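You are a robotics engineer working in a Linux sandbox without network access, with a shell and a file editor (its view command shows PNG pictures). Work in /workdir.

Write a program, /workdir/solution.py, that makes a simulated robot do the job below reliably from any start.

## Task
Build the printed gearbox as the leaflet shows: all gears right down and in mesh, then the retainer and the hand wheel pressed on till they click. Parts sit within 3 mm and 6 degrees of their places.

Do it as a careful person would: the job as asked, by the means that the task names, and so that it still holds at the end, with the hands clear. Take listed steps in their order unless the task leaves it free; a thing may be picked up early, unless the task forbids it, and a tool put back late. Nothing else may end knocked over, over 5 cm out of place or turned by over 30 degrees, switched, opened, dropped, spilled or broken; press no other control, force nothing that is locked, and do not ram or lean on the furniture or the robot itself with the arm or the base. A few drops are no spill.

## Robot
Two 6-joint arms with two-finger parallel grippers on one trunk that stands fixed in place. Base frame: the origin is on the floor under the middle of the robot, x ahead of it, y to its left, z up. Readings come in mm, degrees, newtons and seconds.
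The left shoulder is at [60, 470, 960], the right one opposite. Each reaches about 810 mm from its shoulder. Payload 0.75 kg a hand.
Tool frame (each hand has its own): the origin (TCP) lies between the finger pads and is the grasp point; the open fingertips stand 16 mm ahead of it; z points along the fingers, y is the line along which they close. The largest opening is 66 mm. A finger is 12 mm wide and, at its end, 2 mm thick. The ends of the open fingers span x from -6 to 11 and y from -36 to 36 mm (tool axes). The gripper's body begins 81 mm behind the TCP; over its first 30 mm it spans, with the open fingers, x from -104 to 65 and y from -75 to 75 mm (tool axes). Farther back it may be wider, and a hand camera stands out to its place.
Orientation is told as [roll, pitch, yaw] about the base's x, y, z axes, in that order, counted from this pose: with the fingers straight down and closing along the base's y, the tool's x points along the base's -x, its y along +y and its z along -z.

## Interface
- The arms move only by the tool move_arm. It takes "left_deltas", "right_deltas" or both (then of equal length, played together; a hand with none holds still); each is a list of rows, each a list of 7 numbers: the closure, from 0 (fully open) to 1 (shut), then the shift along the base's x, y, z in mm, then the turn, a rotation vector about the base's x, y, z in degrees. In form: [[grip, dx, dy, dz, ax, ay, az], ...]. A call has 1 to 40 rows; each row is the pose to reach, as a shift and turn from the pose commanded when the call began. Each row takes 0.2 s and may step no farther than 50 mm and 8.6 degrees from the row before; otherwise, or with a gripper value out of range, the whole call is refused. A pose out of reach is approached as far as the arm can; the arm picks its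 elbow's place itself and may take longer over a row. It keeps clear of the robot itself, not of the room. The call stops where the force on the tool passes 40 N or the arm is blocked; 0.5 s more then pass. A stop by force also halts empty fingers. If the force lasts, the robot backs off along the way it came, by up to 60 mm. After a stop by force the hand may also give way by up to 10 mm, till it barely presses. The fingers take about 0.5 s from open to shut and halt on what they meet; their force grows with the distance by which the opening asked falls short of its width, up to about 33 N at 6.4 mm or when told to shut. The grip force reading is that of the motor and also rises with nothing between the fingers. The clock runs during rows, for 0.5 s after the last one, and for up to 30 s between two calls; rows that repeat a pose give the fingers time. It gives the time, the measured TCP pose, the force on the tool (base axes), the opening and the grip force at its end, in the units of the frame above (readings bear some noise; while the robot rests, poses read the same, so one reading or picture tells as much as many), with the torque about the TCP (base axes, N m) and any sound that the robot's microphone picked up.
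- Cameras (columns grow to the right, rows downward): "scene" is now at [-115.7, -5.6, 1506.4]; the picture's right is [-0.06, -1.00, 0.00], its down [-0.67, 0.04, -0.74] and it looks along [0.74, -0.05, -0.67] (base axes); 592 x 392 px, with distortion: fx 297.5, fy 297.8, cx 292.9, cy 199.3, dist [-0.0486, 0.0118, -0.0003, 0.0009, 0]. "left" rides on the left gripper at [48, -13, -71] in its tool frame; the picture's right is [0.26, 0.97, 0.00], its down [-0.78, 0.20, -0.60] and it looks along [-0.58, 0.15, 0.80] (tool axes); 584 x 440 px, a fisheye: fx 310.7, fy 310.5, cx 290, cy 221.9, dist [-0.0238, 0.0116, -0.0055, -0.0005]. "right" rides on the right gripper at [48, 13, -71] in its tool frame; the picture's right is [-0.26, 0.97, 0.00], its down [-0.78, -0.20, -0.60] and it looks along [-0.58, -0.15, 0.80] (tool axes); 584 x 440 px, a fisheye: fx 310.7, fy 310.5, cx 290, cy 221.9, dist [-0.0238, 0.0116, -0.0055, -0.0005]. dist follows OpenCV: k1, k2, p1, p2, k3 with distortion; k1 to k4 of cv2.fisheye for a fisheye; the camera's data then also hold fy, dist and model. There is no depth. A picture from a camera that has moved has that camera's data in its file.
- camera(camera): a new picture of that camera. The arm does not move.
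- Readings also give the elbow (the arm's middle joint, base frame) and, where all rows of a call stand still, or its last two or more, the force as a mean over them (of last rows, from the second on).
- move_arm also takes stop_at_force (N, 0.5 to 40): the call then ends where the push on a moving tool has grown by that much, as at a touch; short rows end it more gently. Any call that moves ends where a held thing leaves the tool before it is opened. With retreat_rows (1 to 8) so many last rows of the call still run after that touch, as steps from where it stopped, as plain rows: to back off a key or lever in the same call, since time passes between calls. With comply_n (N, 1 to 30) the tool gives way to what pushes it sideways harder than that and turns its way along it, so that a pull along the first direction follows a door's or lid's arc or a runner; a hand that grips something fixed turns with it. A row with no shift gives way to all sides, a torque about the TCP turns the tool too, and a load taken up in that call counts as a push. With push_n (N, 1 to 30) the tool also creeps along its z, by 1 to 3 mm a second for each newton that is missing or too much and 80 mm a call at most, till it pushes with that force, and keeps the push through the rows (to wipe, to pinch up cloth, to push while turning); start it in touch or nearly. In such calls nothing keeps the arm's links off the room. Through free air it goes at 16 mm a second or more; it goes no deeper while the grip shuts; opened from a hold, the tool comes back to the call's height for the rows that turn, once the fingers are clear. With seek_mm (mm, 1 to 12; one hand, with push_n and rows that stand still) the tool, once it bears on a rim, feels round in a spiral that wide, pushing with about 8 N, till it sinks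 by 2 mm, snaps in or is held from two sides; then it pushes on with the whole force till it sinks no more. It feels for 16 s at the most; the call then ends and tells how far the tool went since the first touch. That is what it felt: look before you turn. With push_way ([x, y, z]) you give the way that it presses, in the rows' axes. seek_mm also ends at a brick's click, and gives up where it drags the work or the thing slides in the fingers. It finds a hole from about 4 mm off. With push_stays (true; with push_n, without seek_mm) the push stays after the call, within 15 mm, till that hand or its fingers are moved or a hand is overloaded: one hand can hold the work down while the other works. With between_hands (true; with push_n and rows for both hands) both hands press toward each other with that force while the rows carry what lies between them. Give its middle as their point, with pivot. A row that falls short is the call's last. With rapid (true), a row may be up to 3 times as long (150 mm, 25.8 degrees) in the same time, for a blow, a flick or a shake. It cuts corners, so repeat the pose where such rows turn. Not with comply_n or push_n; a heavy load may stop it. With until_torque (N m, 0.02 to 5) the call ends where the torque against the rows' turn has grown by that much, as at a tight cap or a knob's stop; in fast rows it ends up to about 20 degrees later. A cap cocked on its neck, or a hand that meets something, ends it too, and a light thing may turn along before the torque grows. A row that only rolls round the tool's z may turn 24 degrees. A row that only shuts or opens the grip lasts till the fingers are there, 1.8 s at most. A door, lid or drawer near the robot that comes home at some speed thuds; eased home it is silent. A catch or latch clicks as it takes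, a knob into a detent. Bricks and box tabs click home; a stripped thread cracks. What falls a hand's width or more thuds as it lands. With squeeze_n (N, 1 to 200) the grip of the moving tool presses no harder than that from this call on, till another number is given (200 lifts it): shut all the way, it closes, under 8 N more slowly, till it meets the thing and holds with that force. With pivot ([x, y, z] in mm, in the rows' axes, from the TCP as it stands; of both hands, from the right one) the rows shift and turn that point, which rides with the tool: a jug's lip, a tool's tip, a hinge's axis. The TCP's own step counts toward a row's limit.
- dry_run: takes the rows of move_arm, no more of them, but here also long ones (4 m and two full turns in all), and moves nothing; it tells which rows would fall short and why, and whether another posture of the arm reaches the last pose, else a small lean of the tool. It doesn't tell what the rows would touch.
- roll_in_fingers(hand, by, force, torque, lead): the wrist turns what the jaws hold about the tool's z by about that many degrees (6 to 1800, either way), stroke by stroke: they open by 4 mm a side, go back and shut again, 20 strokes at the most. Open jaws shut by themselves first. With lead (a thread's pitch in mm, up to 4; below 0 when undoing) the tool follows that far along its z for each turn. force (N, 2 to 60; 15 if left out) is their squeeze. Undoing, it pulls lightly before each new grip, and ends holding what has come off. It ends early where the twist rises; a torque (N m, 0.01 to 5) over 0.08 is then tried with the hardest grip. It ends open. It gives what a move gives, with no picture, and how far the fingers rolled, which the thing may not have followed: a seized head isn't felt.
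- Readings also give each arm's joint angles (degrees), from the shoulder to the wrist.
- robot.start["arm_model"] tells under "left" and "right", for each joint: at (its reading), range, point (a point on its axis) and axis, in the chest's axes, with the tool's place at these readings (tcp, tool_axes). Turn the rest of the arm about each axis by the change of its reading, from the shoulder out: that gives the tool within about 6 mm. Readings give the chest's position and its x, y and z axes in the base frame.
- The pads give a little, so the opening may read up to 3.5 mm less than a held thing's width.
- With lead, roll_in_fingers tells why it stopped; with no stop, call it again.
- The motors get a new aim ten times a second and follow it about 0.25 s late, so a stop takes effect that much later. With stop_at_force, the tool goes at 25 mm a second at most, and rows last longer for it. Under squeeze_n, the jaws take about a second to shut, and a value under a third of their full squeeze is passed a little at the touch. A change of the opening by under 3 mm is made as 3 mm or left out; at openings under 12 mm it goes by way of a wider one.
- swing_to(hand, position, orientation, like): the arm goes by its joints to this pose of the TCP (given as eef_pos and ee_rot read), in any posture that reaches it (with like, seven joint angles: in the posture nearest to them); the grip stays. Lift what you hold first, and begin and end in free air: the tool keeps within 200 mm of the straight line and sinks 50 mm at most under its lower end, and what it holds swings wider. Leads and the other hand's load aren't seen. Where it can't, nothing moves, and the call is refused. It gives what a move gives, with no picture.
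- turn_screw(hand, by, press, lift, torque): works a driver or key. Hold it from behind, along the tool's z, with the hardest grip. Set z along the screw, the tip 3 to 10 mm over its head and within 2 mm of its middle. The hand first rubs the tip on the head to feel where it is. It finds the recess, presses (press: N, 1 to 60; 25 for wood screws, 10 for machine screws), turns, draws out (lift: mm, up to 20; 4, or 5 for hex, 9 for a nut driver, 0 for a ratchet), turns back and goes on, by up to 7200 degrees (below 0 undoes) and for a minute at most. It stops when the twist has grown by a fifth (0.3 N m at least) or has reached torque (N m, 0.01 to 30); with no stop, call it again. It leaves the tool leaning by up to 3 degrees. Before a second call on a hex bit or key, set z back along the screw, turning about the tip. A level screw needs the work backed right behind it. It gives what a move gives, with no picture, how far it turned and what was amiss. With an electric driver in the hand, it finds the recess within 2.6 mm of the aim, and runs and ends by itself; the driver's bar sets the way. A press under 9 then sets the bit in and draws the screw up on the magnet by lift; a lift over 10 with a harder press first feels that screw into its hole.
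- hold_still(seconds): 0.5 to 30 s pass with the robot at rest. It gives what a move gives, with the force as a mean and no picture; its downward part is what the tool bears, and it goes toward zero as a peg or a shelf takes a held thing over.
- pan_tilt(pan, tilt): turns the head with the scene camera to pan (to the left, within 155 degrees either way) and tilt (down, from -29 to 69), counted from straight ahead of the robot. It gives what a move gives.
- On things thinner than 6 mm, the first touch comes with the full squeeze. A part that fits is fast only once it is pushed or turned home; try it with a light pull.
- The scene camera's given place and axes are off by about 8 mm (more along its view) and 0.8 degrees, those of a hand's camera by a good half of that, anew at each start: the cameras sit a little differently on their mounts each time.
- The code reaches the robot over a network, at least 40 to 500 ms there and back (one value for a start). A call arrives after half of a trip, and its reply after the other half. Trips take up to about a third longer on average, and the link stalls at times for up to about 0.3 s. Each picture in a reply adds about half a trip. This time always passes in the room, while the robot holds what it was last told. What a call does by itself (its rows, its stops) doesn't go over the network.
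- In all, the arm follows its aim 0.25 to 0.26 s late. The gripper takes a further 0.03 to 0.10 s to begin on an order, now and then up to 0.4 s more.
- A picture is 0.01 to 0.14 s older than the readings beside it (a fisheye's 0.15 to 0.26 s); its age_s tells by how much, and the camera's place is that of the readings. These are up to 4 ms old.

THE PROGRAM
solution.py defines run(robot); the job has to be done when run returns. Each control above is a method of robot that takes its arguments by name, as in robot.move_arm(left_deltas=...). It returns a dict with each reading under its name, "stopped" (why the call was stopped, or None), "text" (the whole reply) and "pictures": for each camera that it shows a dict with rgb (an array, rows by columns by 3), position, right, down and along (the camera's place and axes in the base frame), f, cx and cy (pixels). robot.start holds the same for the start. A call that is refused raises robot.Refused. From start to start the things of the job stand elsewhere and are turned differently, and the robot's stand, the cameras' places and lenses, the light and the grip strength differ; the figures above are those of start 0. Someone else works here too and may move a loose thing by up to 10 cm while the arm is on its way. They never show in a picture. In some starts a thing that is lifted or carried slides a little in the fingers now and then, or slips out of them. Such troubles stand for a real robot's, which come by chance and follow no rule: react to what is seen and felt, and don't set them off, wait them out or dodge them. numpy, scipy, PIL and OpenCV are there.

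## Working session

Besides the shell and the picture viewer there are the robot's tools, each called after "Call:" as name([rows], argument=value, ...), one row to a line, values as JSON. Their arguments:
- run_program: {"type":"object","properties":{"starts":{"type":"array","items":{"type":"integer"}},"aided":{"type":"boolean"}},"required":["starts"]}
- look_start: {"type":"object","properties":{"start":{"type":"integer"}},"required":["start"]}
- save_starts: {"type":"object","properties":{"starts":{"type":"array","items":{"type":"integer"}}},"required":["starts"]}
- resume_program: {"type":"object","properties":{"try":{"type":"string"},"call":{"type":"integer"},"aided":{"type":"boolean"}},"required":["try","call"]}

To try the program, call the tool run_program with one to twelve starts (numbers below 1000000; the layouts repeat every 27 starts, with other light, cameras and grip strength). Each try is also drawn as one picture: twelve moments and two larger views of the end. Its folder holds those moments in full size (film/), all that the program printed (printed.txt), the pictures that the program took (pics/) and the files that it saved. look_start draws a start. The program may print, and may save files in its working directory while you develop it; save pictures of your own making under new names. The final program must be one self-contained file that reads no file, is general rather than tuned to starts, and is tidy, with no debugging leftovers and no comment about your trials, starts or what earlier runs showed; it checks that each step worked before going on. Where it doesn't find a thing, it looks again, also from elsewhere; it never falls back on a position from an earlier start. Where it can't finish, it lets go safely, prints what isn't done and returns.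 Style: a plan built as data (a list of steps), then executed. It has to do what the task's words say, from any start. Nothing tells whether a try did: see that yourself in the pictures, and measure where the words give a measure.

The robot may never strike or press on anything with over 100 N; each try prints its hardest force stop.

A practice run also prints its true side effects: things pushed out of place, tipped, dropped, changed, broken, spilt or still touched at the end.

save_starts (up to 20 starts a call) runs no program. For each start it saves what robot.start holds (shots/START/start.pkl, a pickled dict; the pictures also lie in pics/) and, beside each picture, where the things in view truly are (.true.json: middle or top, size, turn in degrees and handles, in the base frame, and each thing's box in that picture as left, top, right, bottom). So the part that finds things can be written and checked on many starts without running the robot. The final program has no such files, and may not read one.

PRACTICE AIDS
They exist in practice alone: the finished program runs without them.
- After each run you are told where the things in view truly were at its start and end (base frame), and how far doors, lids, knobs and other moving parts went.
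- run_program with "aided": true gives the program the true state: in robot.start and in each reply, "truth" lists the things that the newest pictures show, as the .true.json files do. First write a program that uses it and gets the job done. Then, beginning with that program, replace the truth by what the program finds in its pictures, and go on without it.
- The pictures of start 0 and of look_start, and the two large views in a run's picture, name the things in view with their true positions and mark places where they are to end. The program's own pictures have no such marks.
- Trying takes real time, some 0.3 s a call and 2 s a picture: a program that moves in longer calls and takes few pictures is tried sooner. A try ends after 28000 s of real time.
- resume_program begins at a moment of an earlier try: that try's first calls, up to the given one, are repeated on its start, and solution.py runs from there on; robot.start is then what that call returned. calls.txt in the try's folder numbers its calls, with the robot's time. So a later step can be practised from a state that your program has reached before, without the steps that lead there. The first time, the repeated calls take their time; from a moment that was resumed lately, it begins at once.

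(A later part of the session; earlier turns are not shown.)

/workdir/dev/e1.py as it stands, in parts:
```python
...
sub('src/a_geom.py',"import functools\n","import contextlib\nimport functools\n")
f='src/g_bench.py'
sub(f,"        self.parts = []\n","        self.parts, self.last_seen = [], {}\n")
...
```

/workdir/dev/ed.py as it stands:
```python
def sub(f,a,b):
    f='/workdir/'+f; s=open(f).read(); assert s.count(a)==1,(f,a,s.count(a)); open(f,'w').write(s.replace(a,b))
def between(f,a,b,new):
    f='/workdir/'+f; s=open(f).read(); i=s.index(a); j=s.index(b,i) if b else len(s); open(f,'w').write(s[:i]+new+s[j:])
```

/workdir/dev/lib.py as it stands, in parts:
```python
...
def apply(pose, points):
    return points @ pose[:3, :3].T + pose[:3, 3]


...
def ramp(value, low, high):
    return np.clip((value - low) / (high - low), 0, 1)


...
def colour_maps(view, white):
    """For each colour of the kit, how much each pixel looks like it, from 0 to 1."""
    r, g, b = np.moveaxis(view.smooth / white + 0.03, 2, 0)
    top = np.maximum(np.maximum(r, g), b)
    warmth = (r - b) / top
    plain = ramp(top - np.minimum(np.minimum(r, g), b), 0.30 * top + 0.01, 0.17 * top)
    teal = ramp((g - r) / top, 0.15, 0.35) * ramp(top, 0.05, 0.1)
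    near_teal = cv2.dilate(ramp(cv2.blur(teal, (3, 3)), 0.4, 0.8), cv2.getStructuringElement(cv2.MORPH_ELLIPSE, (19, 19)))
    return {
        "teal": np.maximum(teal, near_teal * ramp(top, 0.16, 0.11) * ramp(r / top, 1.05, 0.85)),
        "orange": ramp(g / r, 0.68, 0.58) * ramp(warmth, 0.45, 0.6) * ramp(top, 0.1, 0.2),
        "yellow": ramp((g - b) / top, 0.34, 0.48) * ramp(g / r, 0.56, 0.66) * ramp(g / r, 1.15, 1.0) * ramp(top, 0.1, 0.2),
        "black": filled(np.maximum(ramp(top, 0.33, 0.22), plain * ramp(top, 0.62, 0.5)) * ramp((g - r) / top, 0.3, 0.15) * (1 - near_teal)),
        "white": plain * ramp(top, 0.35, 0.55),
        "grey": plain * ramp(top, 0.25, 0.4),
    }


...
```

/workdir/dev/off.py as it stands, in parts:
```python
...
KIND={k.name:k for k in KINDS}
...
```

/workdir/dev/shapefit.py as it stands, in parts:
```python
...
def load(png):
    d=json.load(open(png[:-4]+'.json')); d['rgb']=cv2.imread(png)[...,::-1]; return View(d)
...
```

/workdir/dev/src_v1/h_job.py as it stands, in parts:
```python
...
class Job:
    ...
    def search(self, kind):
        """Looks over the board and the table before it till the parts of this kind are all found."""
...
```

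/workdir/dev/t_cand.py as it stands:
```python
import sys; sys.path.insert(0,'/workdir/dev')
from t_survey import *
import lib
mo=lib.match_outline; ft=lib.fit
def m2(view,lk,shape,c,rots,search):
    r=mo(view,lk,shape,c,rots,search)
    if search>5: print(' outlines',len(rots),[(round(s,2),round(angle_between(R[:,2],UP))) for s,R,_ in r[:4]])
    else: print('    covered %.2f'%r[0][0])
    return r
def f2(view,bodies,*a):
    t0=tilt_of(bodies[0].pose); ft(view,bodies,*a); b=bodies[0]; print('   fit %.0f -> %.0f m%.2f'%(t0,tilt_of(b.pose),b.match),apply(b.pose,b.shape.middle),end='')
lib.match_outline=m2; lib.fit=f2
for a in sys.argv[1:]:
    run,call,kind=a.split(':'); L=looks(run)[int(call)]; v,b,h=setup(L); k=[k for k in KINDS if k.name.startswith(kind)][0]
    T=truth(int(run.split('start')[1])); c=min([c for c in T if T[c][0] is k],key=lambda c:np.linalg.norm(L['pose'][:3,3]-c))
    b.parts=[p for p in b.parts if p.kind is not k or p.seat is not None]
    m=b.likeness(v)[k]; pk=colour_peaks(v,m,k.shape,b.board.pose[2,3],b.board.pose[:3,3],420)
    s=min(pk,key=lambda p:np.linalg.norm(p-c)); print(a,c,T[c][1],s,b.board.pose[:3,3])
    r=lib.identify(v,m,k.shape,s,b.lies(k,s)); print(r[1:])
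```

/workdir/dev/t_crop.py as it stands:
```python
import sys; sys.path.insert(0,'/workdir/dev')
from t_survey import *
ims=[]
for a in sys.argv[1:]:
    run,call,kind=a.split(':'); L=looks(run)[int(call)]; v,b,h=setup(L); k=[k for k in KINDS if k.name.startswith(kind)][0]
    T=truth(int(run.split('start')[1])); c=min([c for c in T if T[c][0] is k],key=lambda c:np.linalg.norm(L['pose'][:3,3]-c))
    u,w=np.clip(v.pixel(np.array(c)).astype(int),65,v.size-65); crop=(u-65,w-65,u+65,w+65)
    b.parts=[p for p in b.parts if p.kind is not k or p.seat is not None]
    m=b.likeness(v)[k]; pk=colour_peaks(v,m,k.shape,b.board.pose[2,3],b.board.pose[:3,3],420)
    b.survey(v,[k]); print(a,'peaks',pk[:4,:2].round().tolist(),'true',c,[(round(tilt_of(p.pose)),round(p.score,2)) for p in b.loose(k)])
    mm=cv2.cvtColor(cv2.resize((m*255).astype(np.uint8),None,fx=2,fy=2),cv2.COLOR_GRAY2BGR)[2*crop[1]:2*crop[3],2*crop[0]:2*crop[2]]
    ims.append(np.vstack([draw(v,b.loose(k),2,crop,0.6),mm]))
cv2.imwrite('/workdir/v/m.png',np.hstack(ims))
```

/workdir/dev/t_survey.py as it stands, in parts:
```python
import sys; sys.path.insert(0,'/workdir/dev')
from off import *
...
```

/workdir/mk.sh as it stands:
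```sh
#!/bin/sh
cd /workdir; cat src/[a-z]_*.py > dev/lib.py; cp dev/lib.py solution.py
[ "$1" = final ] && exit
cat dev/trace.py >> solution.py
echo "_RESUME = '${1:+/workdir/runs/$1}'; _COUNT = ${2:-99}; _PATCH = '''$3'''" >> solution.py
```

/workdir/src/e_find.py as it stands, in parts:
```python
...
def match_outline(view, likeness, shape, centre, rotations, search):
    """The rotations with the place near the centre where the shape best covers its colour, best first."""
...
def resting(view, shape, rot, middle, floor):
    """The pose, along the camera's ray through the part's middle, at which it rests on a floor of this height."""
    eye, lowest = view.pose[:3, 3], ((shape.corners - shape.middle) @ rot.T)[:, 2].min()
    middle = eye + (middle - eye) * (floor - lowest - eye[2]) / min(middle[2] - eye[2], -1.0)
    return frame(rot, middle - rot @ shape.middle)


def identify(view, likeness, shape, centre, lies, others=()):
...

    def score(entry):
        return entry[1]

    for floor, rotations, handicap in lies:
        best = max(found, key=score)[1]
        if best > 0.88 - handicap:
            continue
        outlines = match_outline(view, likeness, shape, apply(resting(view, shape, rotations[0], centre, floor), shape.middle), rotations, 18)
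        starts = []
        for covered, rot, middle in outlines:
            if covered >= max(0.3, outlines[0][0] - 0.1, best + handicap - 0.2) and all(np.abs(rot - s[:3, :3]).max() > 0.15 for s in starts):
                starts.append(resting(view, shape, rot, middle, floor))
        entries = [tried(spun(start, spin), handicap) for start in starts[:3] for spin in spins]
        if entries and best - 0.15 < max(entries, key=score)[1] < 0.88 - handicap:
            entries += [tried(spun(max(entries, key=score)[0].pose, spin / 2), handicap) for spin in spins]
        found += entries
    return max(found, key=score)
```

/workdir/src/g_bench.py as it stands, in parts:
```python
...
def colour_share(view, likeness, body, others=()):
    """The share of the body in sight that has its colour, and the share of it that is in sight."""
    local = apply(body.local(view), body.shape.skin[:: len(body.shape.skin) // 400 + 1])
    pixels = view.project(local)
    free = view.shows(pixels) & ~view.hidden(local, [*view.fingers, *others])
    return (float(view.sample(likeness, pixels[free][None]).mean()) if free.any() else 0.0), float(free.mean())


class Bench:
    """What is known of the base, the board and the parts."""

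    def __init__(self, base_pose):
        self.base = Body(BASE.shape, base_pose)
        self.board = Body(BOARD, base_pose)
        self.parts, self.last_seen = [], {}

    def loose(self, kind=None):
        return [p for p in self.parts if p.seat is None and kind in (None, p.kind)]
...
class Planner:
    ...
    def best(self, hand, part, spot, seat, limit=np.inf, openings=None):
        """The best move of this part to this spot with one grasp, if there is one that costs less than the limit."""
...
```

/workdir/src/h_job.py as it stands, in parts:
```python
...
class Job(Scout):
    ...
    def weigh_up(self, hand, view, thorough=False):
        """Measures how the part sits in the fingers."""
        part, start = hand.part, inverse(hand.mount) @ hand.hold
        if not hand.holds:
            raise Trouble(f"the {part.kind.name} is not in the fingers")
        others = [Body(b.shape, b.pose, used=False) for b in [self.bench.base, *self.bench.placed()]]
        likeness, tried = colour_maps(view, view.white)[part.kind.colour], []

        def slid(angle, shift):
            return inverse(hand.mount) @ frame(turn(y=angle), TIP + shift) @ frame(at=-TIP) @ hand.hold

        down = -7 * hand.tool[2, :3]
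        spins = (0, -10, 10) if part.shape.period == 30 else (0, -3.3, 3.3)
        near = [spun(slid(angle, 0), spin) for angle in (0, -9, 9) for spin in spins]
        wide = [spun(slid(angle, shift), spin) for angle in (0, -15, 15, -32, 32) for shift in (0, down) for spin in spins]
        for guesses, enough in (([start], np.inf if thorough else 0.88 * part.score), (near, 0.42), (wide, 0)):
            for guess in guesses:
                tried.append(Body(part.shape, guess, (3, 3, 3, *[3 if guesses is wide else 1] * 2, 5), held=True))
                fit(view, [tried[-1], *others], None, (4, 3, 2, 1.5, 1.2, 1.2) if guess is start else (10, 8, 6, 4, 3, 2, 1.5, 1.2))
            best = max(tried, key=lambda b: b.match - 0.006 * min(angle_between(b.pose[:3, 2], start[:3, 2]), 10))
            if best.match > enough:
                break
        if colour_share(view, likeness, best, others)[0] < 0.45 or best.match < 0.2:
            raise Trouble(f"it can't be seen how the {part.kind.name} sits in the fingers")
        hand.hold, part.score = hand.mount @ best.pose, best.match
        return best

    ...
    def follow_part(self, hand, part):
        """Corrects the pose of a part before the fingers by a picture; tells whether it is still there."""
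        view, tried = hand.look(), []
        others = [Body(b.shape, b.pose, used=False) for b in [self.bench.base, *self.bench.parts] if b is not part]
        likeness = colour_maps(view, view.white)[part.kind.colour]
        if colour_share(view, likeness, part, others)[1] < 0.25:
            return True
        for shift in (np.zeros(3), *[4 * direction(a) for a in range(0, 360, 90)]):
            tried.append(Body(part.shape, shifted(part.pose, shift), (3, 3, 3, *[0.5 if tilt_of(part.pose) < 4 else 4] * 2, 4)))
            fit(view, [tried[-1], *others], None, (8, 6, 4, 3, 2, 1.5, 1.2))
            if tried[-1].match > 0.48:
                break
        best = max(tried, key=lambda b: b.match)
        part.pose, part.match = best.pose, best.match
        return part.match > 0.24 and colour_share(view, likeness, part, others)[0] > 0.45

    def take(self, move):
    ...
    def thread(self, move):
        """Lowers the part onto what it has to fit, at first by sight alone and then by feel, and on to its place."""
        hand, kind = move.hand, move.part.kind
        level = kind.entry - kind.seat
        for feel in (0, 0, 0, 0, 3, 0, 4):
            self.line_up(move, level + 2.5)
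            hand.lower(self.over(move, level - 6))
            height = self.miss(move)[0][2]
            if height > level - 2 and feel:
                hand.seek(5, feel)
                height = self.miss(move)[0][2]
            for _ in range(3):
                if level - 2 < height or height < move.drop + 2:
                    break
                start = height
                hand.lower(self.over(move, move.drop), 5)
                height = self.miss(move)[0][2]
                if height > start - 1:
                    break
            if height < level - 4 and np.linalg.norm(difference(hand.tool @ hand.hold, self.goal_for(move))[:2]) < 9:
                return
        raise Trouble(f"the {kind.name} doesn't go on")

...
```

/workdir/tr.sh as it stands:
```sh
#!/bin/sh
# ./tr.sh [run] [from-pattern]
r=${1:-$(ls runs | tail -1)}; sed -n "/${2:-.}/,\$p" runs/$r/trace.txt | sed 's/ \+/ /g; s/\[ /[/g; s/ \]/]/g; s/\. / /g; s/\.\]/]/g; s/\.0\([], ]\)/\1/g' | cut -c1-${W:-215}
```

View /workdir/v/m.png

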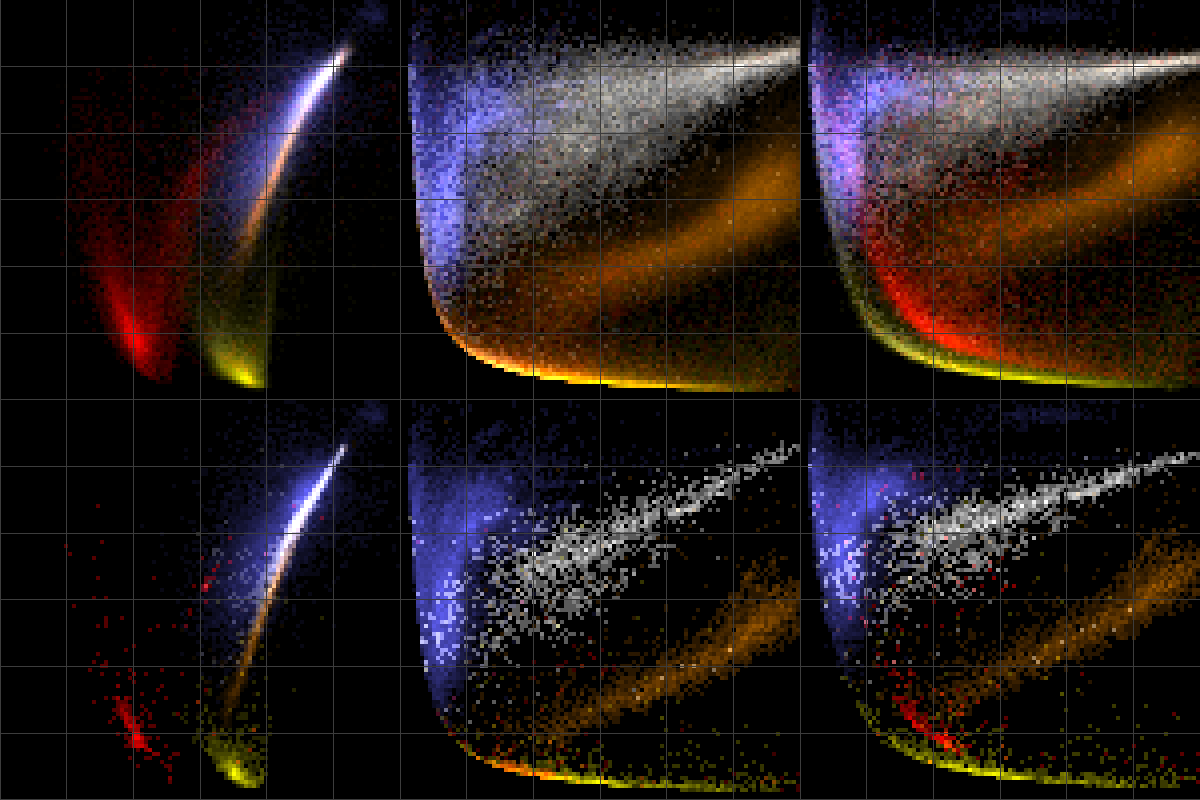

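```bash
cd /workdir && cp src/e_find.py /tmp/e_old.py && cat > /tmp/e.py <<'EOF'
import sys; sys.path.insert(0,'/workdir/dev')
from ed import *
f='src/e_find.py'
sub(f,'''"orange": ramp(g / r, 0.68, 0.58) * ramp(warmth, 0.45, 0.6) * ramp(top, 0.1, 0.2),''','''"orange": ramp(g / r, 0.66, 0.56) * ramp(b / top, 0.55, 0.4) * ramp(top, 0.1, 0.2),''')
sub(f,'''"yellow": ramp((g - b) / top, 0.34, 0.48) * ramp(g / r, 0.56, 0.66) * ramp(g / r, 1.15, 1.0) * ramp(top, 0.1, 0.2),''','''"yellow": ramp(b / g - 0.2 * np.clip(top, 0.5, 1.4), 0.26, 0.12) * ramp(g / r, 0.53, 0.61) * ramp(g / r, 1.15, 1.0) * ramp(top, 0.08, 0.16),''')
sub(f,'''"white": plain * ramp(top, 0.35, 0.55),''','''"white": ramp(b / r - 0.38 * np.minimum(top, 1.35), 0.3, 0.42) * ramp(r / top, 0.72, 0.82) * ramp(g / r, 0.62, 0.72) * ramp(top, 0.16, 0.3),''')
sub(f,'''    warmth = (r - b) / top
''','')
sub(f,'''"""For each colour of the kit, how much each pixel looks like it, from 0 to 1."""''','''"""For each colour of the kit, how much each pixel looks like it, from 0 to 1. In shadow, the board tints things brown."""''')
EOF
cat > dev/t_cols3.py <<'EOF'
import sys; sys.path.insert(0,'/workdir/dev')
from off import *
import lib, types
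lib.filled=lambda x:x
R=pickle.load(open('/workdir/dev/cols.pkl','rb')); S={}
for run,c,n,t,P in R:
    v=types.SimpleNamespace(smooth=(P-0.03)[None].astype(np.float32)); m=colour_maps(v,np.ones(3,np.float32))
    for col in (['yellow','white','orange','black'] if n=='board' else [KIND[n].colour]): S.setdefault((n[:6],t,col),[]).append(m[col].mean())
print(' | '.join(f'{k[0]} {k[2] if k[0]=="board" else k[1]} {np.percentile(v,[50,95,100] if k[0]=="board" else [0,5,50]).round(2)}' for k,v in sorted(S.items())))
EOF
python3 dev/t_cols3.py; python3 /tmp/e.py; ./mk.sh; python3 dev/t_cols3.py; python3 dev/t_survey.py all 025 024 029
```

```text
board black [0.   0.06 0.5 ] | board orange [0.   0.11 0.46] | board white [0.01 0.23 0.71] | board yellow [0.04 0.23 0.54] | hand w held [0.89 0.92 0.99] | hand w near [0.28 0.78 0.99] | hand w placed [0.91 0.92 0.98] | planet held [0.03 0.29 0.95] | planet near [0.55 0.72 0.97] | planet placed [0.44 0.88 0.98] | retain held [0.34 0.44 0.66] | retain near [0.2  0.32 0.54] | retain placed [0.75 0.79 0.92] | ring g held [0.26 0.7  0.94] | ring g near [0.91 0.92 0.98] | ring g placed [0.73 0.79 0.86] | sun ge held [0.5  0.74 0.91] | sun ge near [0.84 0.88 0.96] | sun ge placed [0.58 0.86 0.98]
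board black [0.   0.06 0.5 ] | board orange [0.   0.1  0.45] | board white [0.02 0.21 0.58] | board yellow [0.   0.02 0.14] | hand w held [0.89 0.92 0.99] | hand w near [0.28 0.78 0.99] | hand w placed [0.91 0.92 0.98] | planet held [0.03 0.29 0.95] | planet near [0.55 0.72 0.97] | planet placed [0.44 0.88 0.98] | retain held [0.76 0.82 0.91] | retain near [0.63 0.79 0.92] | retain placed [0.95 0.95 1.  ] | ring g held [0.25 0.69 0.93] | ring g near [0.91 0.92 0.97] | ring g placed [0.73 0.79 0.85] | sun ge held [0.32 0.77 0.92] | sun ge near [0.87 0.9  0.97] | sun ge placed [0.48 0.82 0.98]
12 57 retain true 0 far 267 None
18 27 hand w true 0 far 265 None
18 29 hand w true 0 far 265 None
8 24 planet true 24 far 165 None
11 76 retain true 0 far 261 None
18 33 sun ge true 104 far 149 None
21 60 retain true 0 far 245 None
25 29 sun ge true 0 far 155 None
26 27 sun ge true 0 far 160 None
7 33 sun ge true 104 far 131 None
('sun gear', False) 12 ok 0.83 score [0.78 0.87 0.88] t 0.3
('ring gear', False) 22 ok 1.00 score [0.49 0.87 0.94] t 0.1
('hand wheel', False) 58 ok 0.97 score [0.62 0.81 0.86] t 0.8
('planet gear', False) 59 ok 1.00 score [0.66 0.92 0.95] t 0.5
('retainer', False) 22 ok 0.86 score [0.67 0.82 0.89] t 1.2
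('sun gear', True) 26 ok 0.92 score [0.73 0.74 0.76] t 0.3
('hand wheel', True) 22 ok 1.00 score [0.68 0.72 0.82] t 0.9
('planet gear', True) 24 ok 0.96 score [0.85 0.87 0.89] t 0.9
```

```bash
cd /workdir && python3 dev/t_crop.py 029_start25:29:sun 029_start26:27:sun 029_start18:33:sun 029_start11:31:sun 029_start11:37:sun 029_start11:76:ret | cut -c1-200; python3 dev/t_cand.py 029_start25:29:sun | head -8;  W=170 ./tr.sh 029_start25 "== sun" | head -8
```

```text
029_start25:29:sun peaks [[345.0, 154.0]] true (399.0, 246.0, 769.0) []
029_start26:27:sun peaks [[368.0, 69.0], [212.0, -114.0], [332.0, 36.0]] true (398.0, 150.0, 769.0) [(0, 0.64)]
029_start18:33:sun peaks [[374.0, 150.0]] true (355.0, 154.0, 752.0) [(106, 0.53)]
029_start11:31:sun peaks [[450.0, 120.0], [498.0, 144.0]] true (452.0, 124.0, 779.0) [(0, 0.72)]
029_start11:37:sun peaks [[453.0, 123.0], [498.0, 141.0]] true (452.0, 124.0, 779.0) [(0, 0.78)]
029_start11:76:ret peaks [[589.0, -339.0], [478.0, -348.0], [502.0, -357.0], [703.0, 48.0]] true (605.0, -277.0, 763.0) []
029_start25:29:sun (399.0, 246.0, 769.0) 0 [345.18 153.59 761.73] [545.19  41.59 747.2 ]
 outlines 1 [(0.28, 0)]
 outlines 20 [(0.49, 104), (0.46, 104), (0.42, 104), (0.39, 104)]
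   fit 104 -> 103 m0.24 [342.4  145.58 751.03]    covered 0.45
   fit 104 -> 102 m0.26 [341.18 146.7  753.02]    covered 0.44
   fit 104 -> 100 m0.27 [342.86 142.55 750.78]    covered 0.36
   fit 104 -> 103 m0.17 [346.33 147.68 743.57]    covered 0.44
   fit 104 -> 99 m0.17 [343.37 148.23 746.37]    covered 0.48
[26 92+58s] == sun gear onto the centre pin
[26 92+58s] plan left sun ge [396.1 247.4 737.2] tilt 0 yaw -11 s0.88 d327 cost 0.5 pick hd 4 ln 35 open 34 -> home [551 41] hd -5 ln 35 drop 0 q [55 55 47]
[29 96+65s] looked -> None
[29 96+65s] SEARCH [396.1 247.3 737.2]
[31 97+72s] plan left sun ge [344.1 168.7 737.3] tilt 1 yaw 12 s0.85 d220 cost 0.4 pick hd 2 ln 35 open 34 -> home [551 41] hd -10 ln 35 drop 0 q [53 58 43]
[33 99+77s] looked -> sun ge [344.9 168.6 736.9] tilt 1 yaw 12 s0.90 d187
[33 99+77s] plan left sun ge [344.9 168.6 736.9] tilt 1 yaw 12 s0.90 d187 cost 0 pick hd -3 ln 29 open 34 -> home [551 41] hd -15 ln 30 drop 0 q [54 54 46]
[36 99+81s] follow True m0.60 [344.8 168.5 736.6] 1
```

View /workdir/v/m.png

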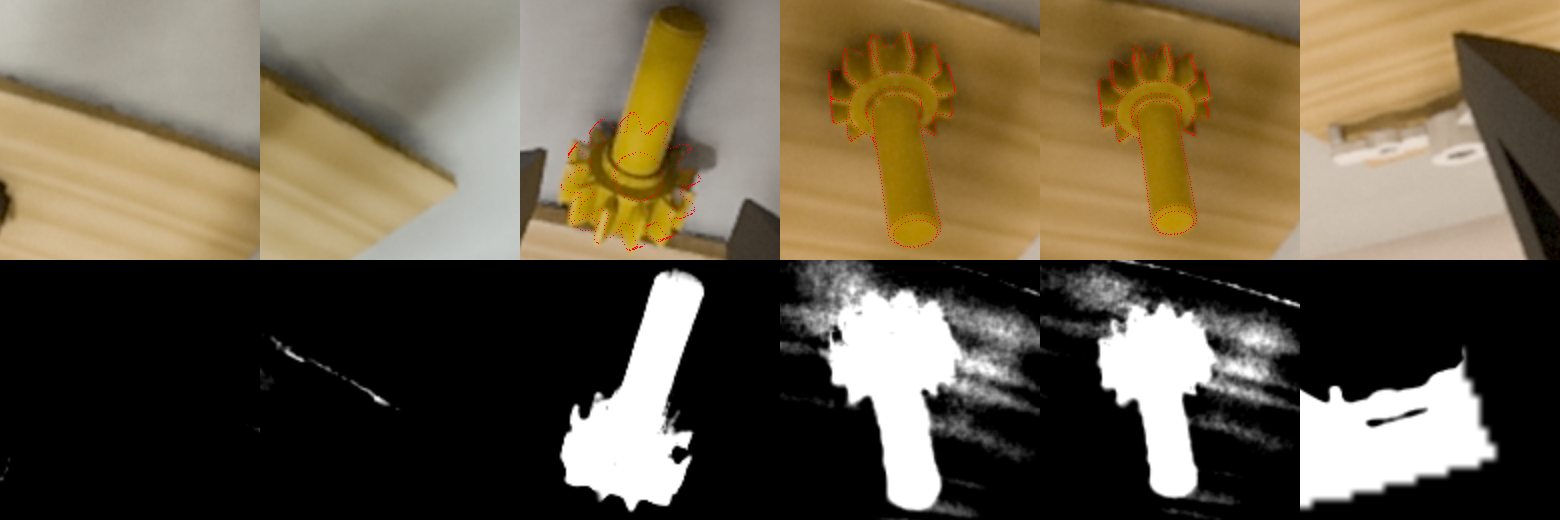

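```bash
cd /workdir && cat > /tmp/e.py <<'EOF'
import sys; sys.path.insert(0,'/workdir/dev')
from ed import *
f='src/e_find.py'; h='src/h_job.py'
sub(f,'ramp(b / g - 0.2 * np.clip(top, 0.5, 1.4), 0.26, 0.12)','ramp((b - 0.03) / g / np.clip(top, 0.4, 1.2), 0.45, 0.25)')
sub(f,'''        outlines = match_outline(view, likeness, shape, apply(resting(view, shape, rotations[0], centre, floor), shape.middle), rotations, 18)
''','''        guess = apply(resting(view, shape, rotations[0], centre, floor), shape.middle)
        outlines = match_outline(view, likeness, shape, guess, rotations, 14 + shape.high[2] / 4)
''')
sub('src/g_bench.py','''class Bench:
''','''def confirmed(view, likeness, body, others):
    """Whether edges and colour together show that a fitted body is there."""
    return body.match + 0.4 * min(colour_share(view, likeness, body, others)[0], 0.6) > 0.45


class Bench:
''')
sub(h,'if colour_share(view, likeness, best, others)[0] < 0.45 or best.match < 0.2:','if not confirmed(view, likeness, best, others):')
sub(h,'''        part.pose, part.match = best.pose, best.match
        return part.match > 0.24 and colour_share(view, likeness, part, others)[0] > 0.45
''','''        part.pose, part.match = best.pose, best.match
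        return confirmed(view, likeness, part, others)
''')
EOF
python3 /tmp/e.py; ./mk.sh; python3 dev/t_cols3.py | tr '|' '\n' | grep -E "sun|yellow" | tr '\n' '|'; python3 dev/t_survey.py sun 025 028 029; python3 -c "
import cv2; im=cv2.imread('/workdir/runs/029_start21/film.png'); print(im.shape); h=im.shape[0]; cv2.imwrite('/workdir/v/m.png', cv2.resize(im[int(h*0.5):],None,fx=0.8,fy=0.8,interpolation=cv2.INTER_AREA))"; python3 - <<'EOF'
import re
for l in open('/workdir/runs/029_start21/trace.txt'):
    m=re.search(r'base \[([^\]]*)\]$',l.strip())
    if '==' in l: print('\n',l.split('==')[1].strip()[:14],end=' ')
    elif 'seek' in l: print('SEEK',end=' ')
    elif m and m.group(1)!=globals().get('last'): last=m.group(1); print('[',' '.join(last.split()),']',end=' ')
EOF
```

```text
 board yellow [0.   0.01 0.08] | sun ge held [0.41 0.81 0.94] | sun ge near [0.89 0.91 0.98] | sun ge placed [0.5  0.81 0.98]|18 33 sun ge true 104 far 149 tilt 95 s0.63 [-3. -2.  3.]
25 29 sun ge true 0 far 155 None
26 27 sun ge true 0 far 160 None
7 33 sun ge true 104 far 131 None
('sun gear', False) 18 ok 0.89 score [0.79 0.85 0.88] t 0.3
('sun gear', True) 53 ok 0.96 score [0.57 0.74 0.77] t 0.3
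(1000, 1280, 3)

 find the base  
 sun gear onto  [ 555. 40. -90. ] [ 554. 40. -90. ] [ 555. 40. -90. ] 
 first planet g [ 556. 40. -91. ] [ 557. 41. -92. ] [ 558. 40. -93. ] [ 558. 41. -94. ] 
 second planet  [ 557. 40. -93. ] [ 557. 41. -93. ] 
 third planet g [ 558. 42. -93. ] [ 561. 45. -92. ] [ 563. 47. -92. ] [ 565. 49. -91. ] 
 ring gear roun 
 retainer press [ 565. 48. -90. ] 
 hand wheel pre [ 565. 49. -90. ] 
 hands clear 
```

View /workdir/v/m.png

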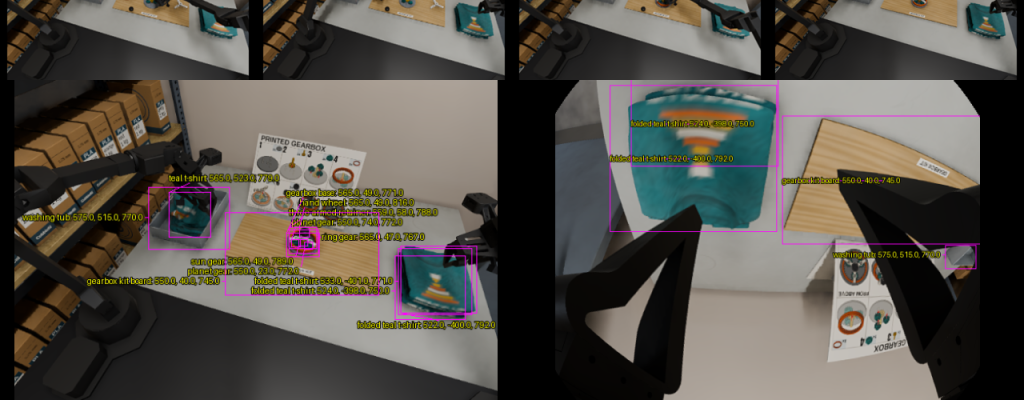

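```bash
cd /workdir && W=190 ./tr.sh 029_start21 "== third" | head -26; W=190 ./tr.sh 029_start14 "== third" | sed -n 7,20p
```

```text
[126 145+359s] == third planet gear onto a tall pin
[126 147+359s] plan right planet [624.7 -67.8 745.1] tilt 1 yaw 4 s0.95 d208 cost 1.4 pick hd 43 ln 41 open 38 -> home [537 13] hd 65 ln 40 drop 0 q [57 58 30]
[128 150+365s] looked -> planet [623.9 -68.8 744.1] tilt 1 yaw 5 s0.87 d145
[128 151+365s] plan right planet [623.9 -68.8 744.1] tilt 1 yaw 5 s0.87 d145 cost 1.3 pick hd 44 ln 41 open 38 -> home [537 13] hd 65 ln 40 drop 0 q [57 58 30]
[131 151+370s] follow True m0.57 [624.3 -69.1 743.8] 1
[133 151+373s] follow True m0.50 [623.3 -69.5 744.5] 1
[135 151+375s] follow True m0.51 [623.5 -69.4 744.7] 1
[138 152+383s] held planet gear m0.51 open 14.9 change [-0.5 -0.4 -0.1 -0.3 0.3 -0.1] tip [2.1 1.6 18.3]
[138 152+383s] put cost 0.9 home [537 13] hd 66 ln 40 drop 0 q [57 58 31]
[140 153+388s] miss [-0.8 2.3 45.7 -0.4 0.4 0.2] m0.45 a0.49/0.90 F [0.9 0.6 1.3] TRUE [-17 -22 67] t1 y-34 base [557 41 -93]
[142 153+392s] miss [-0.6 -0.2 36.9 -0.5 0.7 -0.1] m0.43 a0.49/0.86 F [1.7 0.6 0.8] TRUE [-16 -24 58] t1 y-34 base [557 41 -93]
[148 153+417s] lower False [-2 1.6 3.1 4.3 7.6]
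[149 154+418s] miss [0.5 1.6 33.2 0.1 -0.2 -0.1] m0.38 a0.51/0.88 F [1 1.4 0.4] TRUE [-15 -23 53] t4 y-36 base [558 42 -93]
[151 155+421s] miss [-0.2 0.6 36.5 -0.4 0.6 0] m0.41 a0.53/0.89 F [5.5 5 -3] TRUE [-16 -24 57] t5 y-36 base [558 42 -93]
[156 155+436s] lower True [-2.4 1 1.4 0.7 1.6]
[157 155+437s] miss [-0.3 -0.5 27.2 -0.4 -0.1 0.2] m0.38 a0.51/0.89 F [-3.7 -3.1 1.6] TRUE [-15 -24 48] t4 y-36 base [558 42 -93]
[162 155+474s] lower False [1.4 0.9 0.8 4.4]
[163 156+475s] miss [-0.5 -1 15.4 0.4 -0.6 0.5] m0.37 a0.47/0.84 F [2.2 1.2 -1.8] TRUE [-16 -25 37] t3 y-36 base [561 45 -92]
[166 156+497s] lower False [3.5 6.6]
[167 156+499s] miss [-0.5 -0.9 12.9 0.2 -0.3 -8.6] m0.37 a0.50/0.85 F [2.8 1.8 -0.9] TRUE [-16 -25 35] t2 y-36 base [563 47 -92]
[170 156+522s] lower False [3 5.8]
[171 157+524s] miss [0.6 -0.4 9 0.5 -0.2 8.4] m0.42 a0.52/0.90 F [0.2 0.6 -1.3] TRUE [-15 -26 31] t2 y-28 base [565 49 -91]
[176 160+535s] inspect PLACED planet gear a0.52/0.92 m0.53/0.99 [-0 0.1 0.7 0.6 -0.3] TRUE [-15 -26 22] t0 y-33 base [565 49 -91]
[176 160+535s] == ring gear round the planets
[176 164+535s] plan left ring g [573.4 241.2 744.9] tilt 1 yaw -1 s0.80 d179 cost 1.6 pick hd -55 ln 30 open 33 -> home [561 46] hd -80 ln 30 drop 0 q [54 62 44]
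[179 166+546s] looked -> ring g [573.5 242.2 746] tilt 1 yaw -1 s0.92 d204
[129 133+330s] held planet gear m0.62 open 15.2 change [-1.1 -0 -0 -0.2 -0.2 -0.6] tip [3.3 0.1 19]
[129 133+330s] put cost 0.8 home [539 -85] hd 40 ln 30 drop 0 q [46 75 29]
[131 134+338s] miss [0.1 -0.2 46.7 -0.1 -0.2 -0.1] m0.58 a0.62/0.94 F [0.6 0.9 0.9] TRUE [-14 -27 69] t1 y-144 base [556 -62 -87]
[133 134+341s] miss [-1.2 -0.5 36.6 -0.1 0.1 0.1] m0.56 a0.61/0.94 F [-1.6 -0.7 0.7] TRUE [-15 -27 58] t1 y-144 base [556 -62 -87]
[138 134+357s] lower True [1.2 1.5 1.3 1 1.5]
[139 134+358s] miss [0 0.1 28.1 0.5 -0.3 -0] m0.56 a0.61/0.94 F [-3.2 -1 1.5] TRUE [-14 -27 50] t2 y-144 base [556 -62 -87]
[144 134+387s] lower False [0.7 1.3 2.4 9.1]
[145 135+388s] miss [-0.1 -0.1 16.6 0.5 -0.5 -0.3] m0.56 a0.59/0.95 F [-1.9 -2.3 2.4] TRUE [-13 -27 38] t3 y-145 base [557 -61 -87]
[147 135+398s] lower False [7]
[148 135+399s] miss [-0.2 -0.1 16.5 0.4 -0.1 -0.2] m0.55 a0.57/0.95 F [-0.9 -1 0.6] TRUE [-13 -27 38] t3 y-145 base [557 -61 -86]
[153 138+408s] inspect PLACED planet gear a0.63/0.94 m0.63/0.99 [0 0.1 0.4 0.1 -1.1] TRUE [-13 -27 22] t0 y-145 base [557 -61 -86]
[153 138+408s] == ring gear round the planets
[153 139+408s] plan left ring g [604.5 142.7 749.7] tilt 0 yaw -0 s0.65 d281 cost 2.6 pick hd 21 ln 45 open 33 -> home [555 -57] hd -30 ln 45 drop 0 q [63 51 24]
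[156 142+416s] looked -> ring g [606.3 142.7 749] tilt 1 yaw -1 s0.94 d180
```

```bash
cd /workdir && python3 - <<'EOF'
import sys; sys.path.insert(0,'/workdir/dev')
from ed import *
sub('src/h_job.py','if height > start - 1:','if height > start - 3:')
EOF
./mk.sh; cp -r src dev/src_v3; grep -l "NOT PLACED" runs/02[4-9]*/trace.txt; grep -c ABOVE runs/02[4-9]*/trace.txt | grep -v ":0"
```

```text
runs/025_start12/trace.txt
runs/025_start12/trace.txt:1
```

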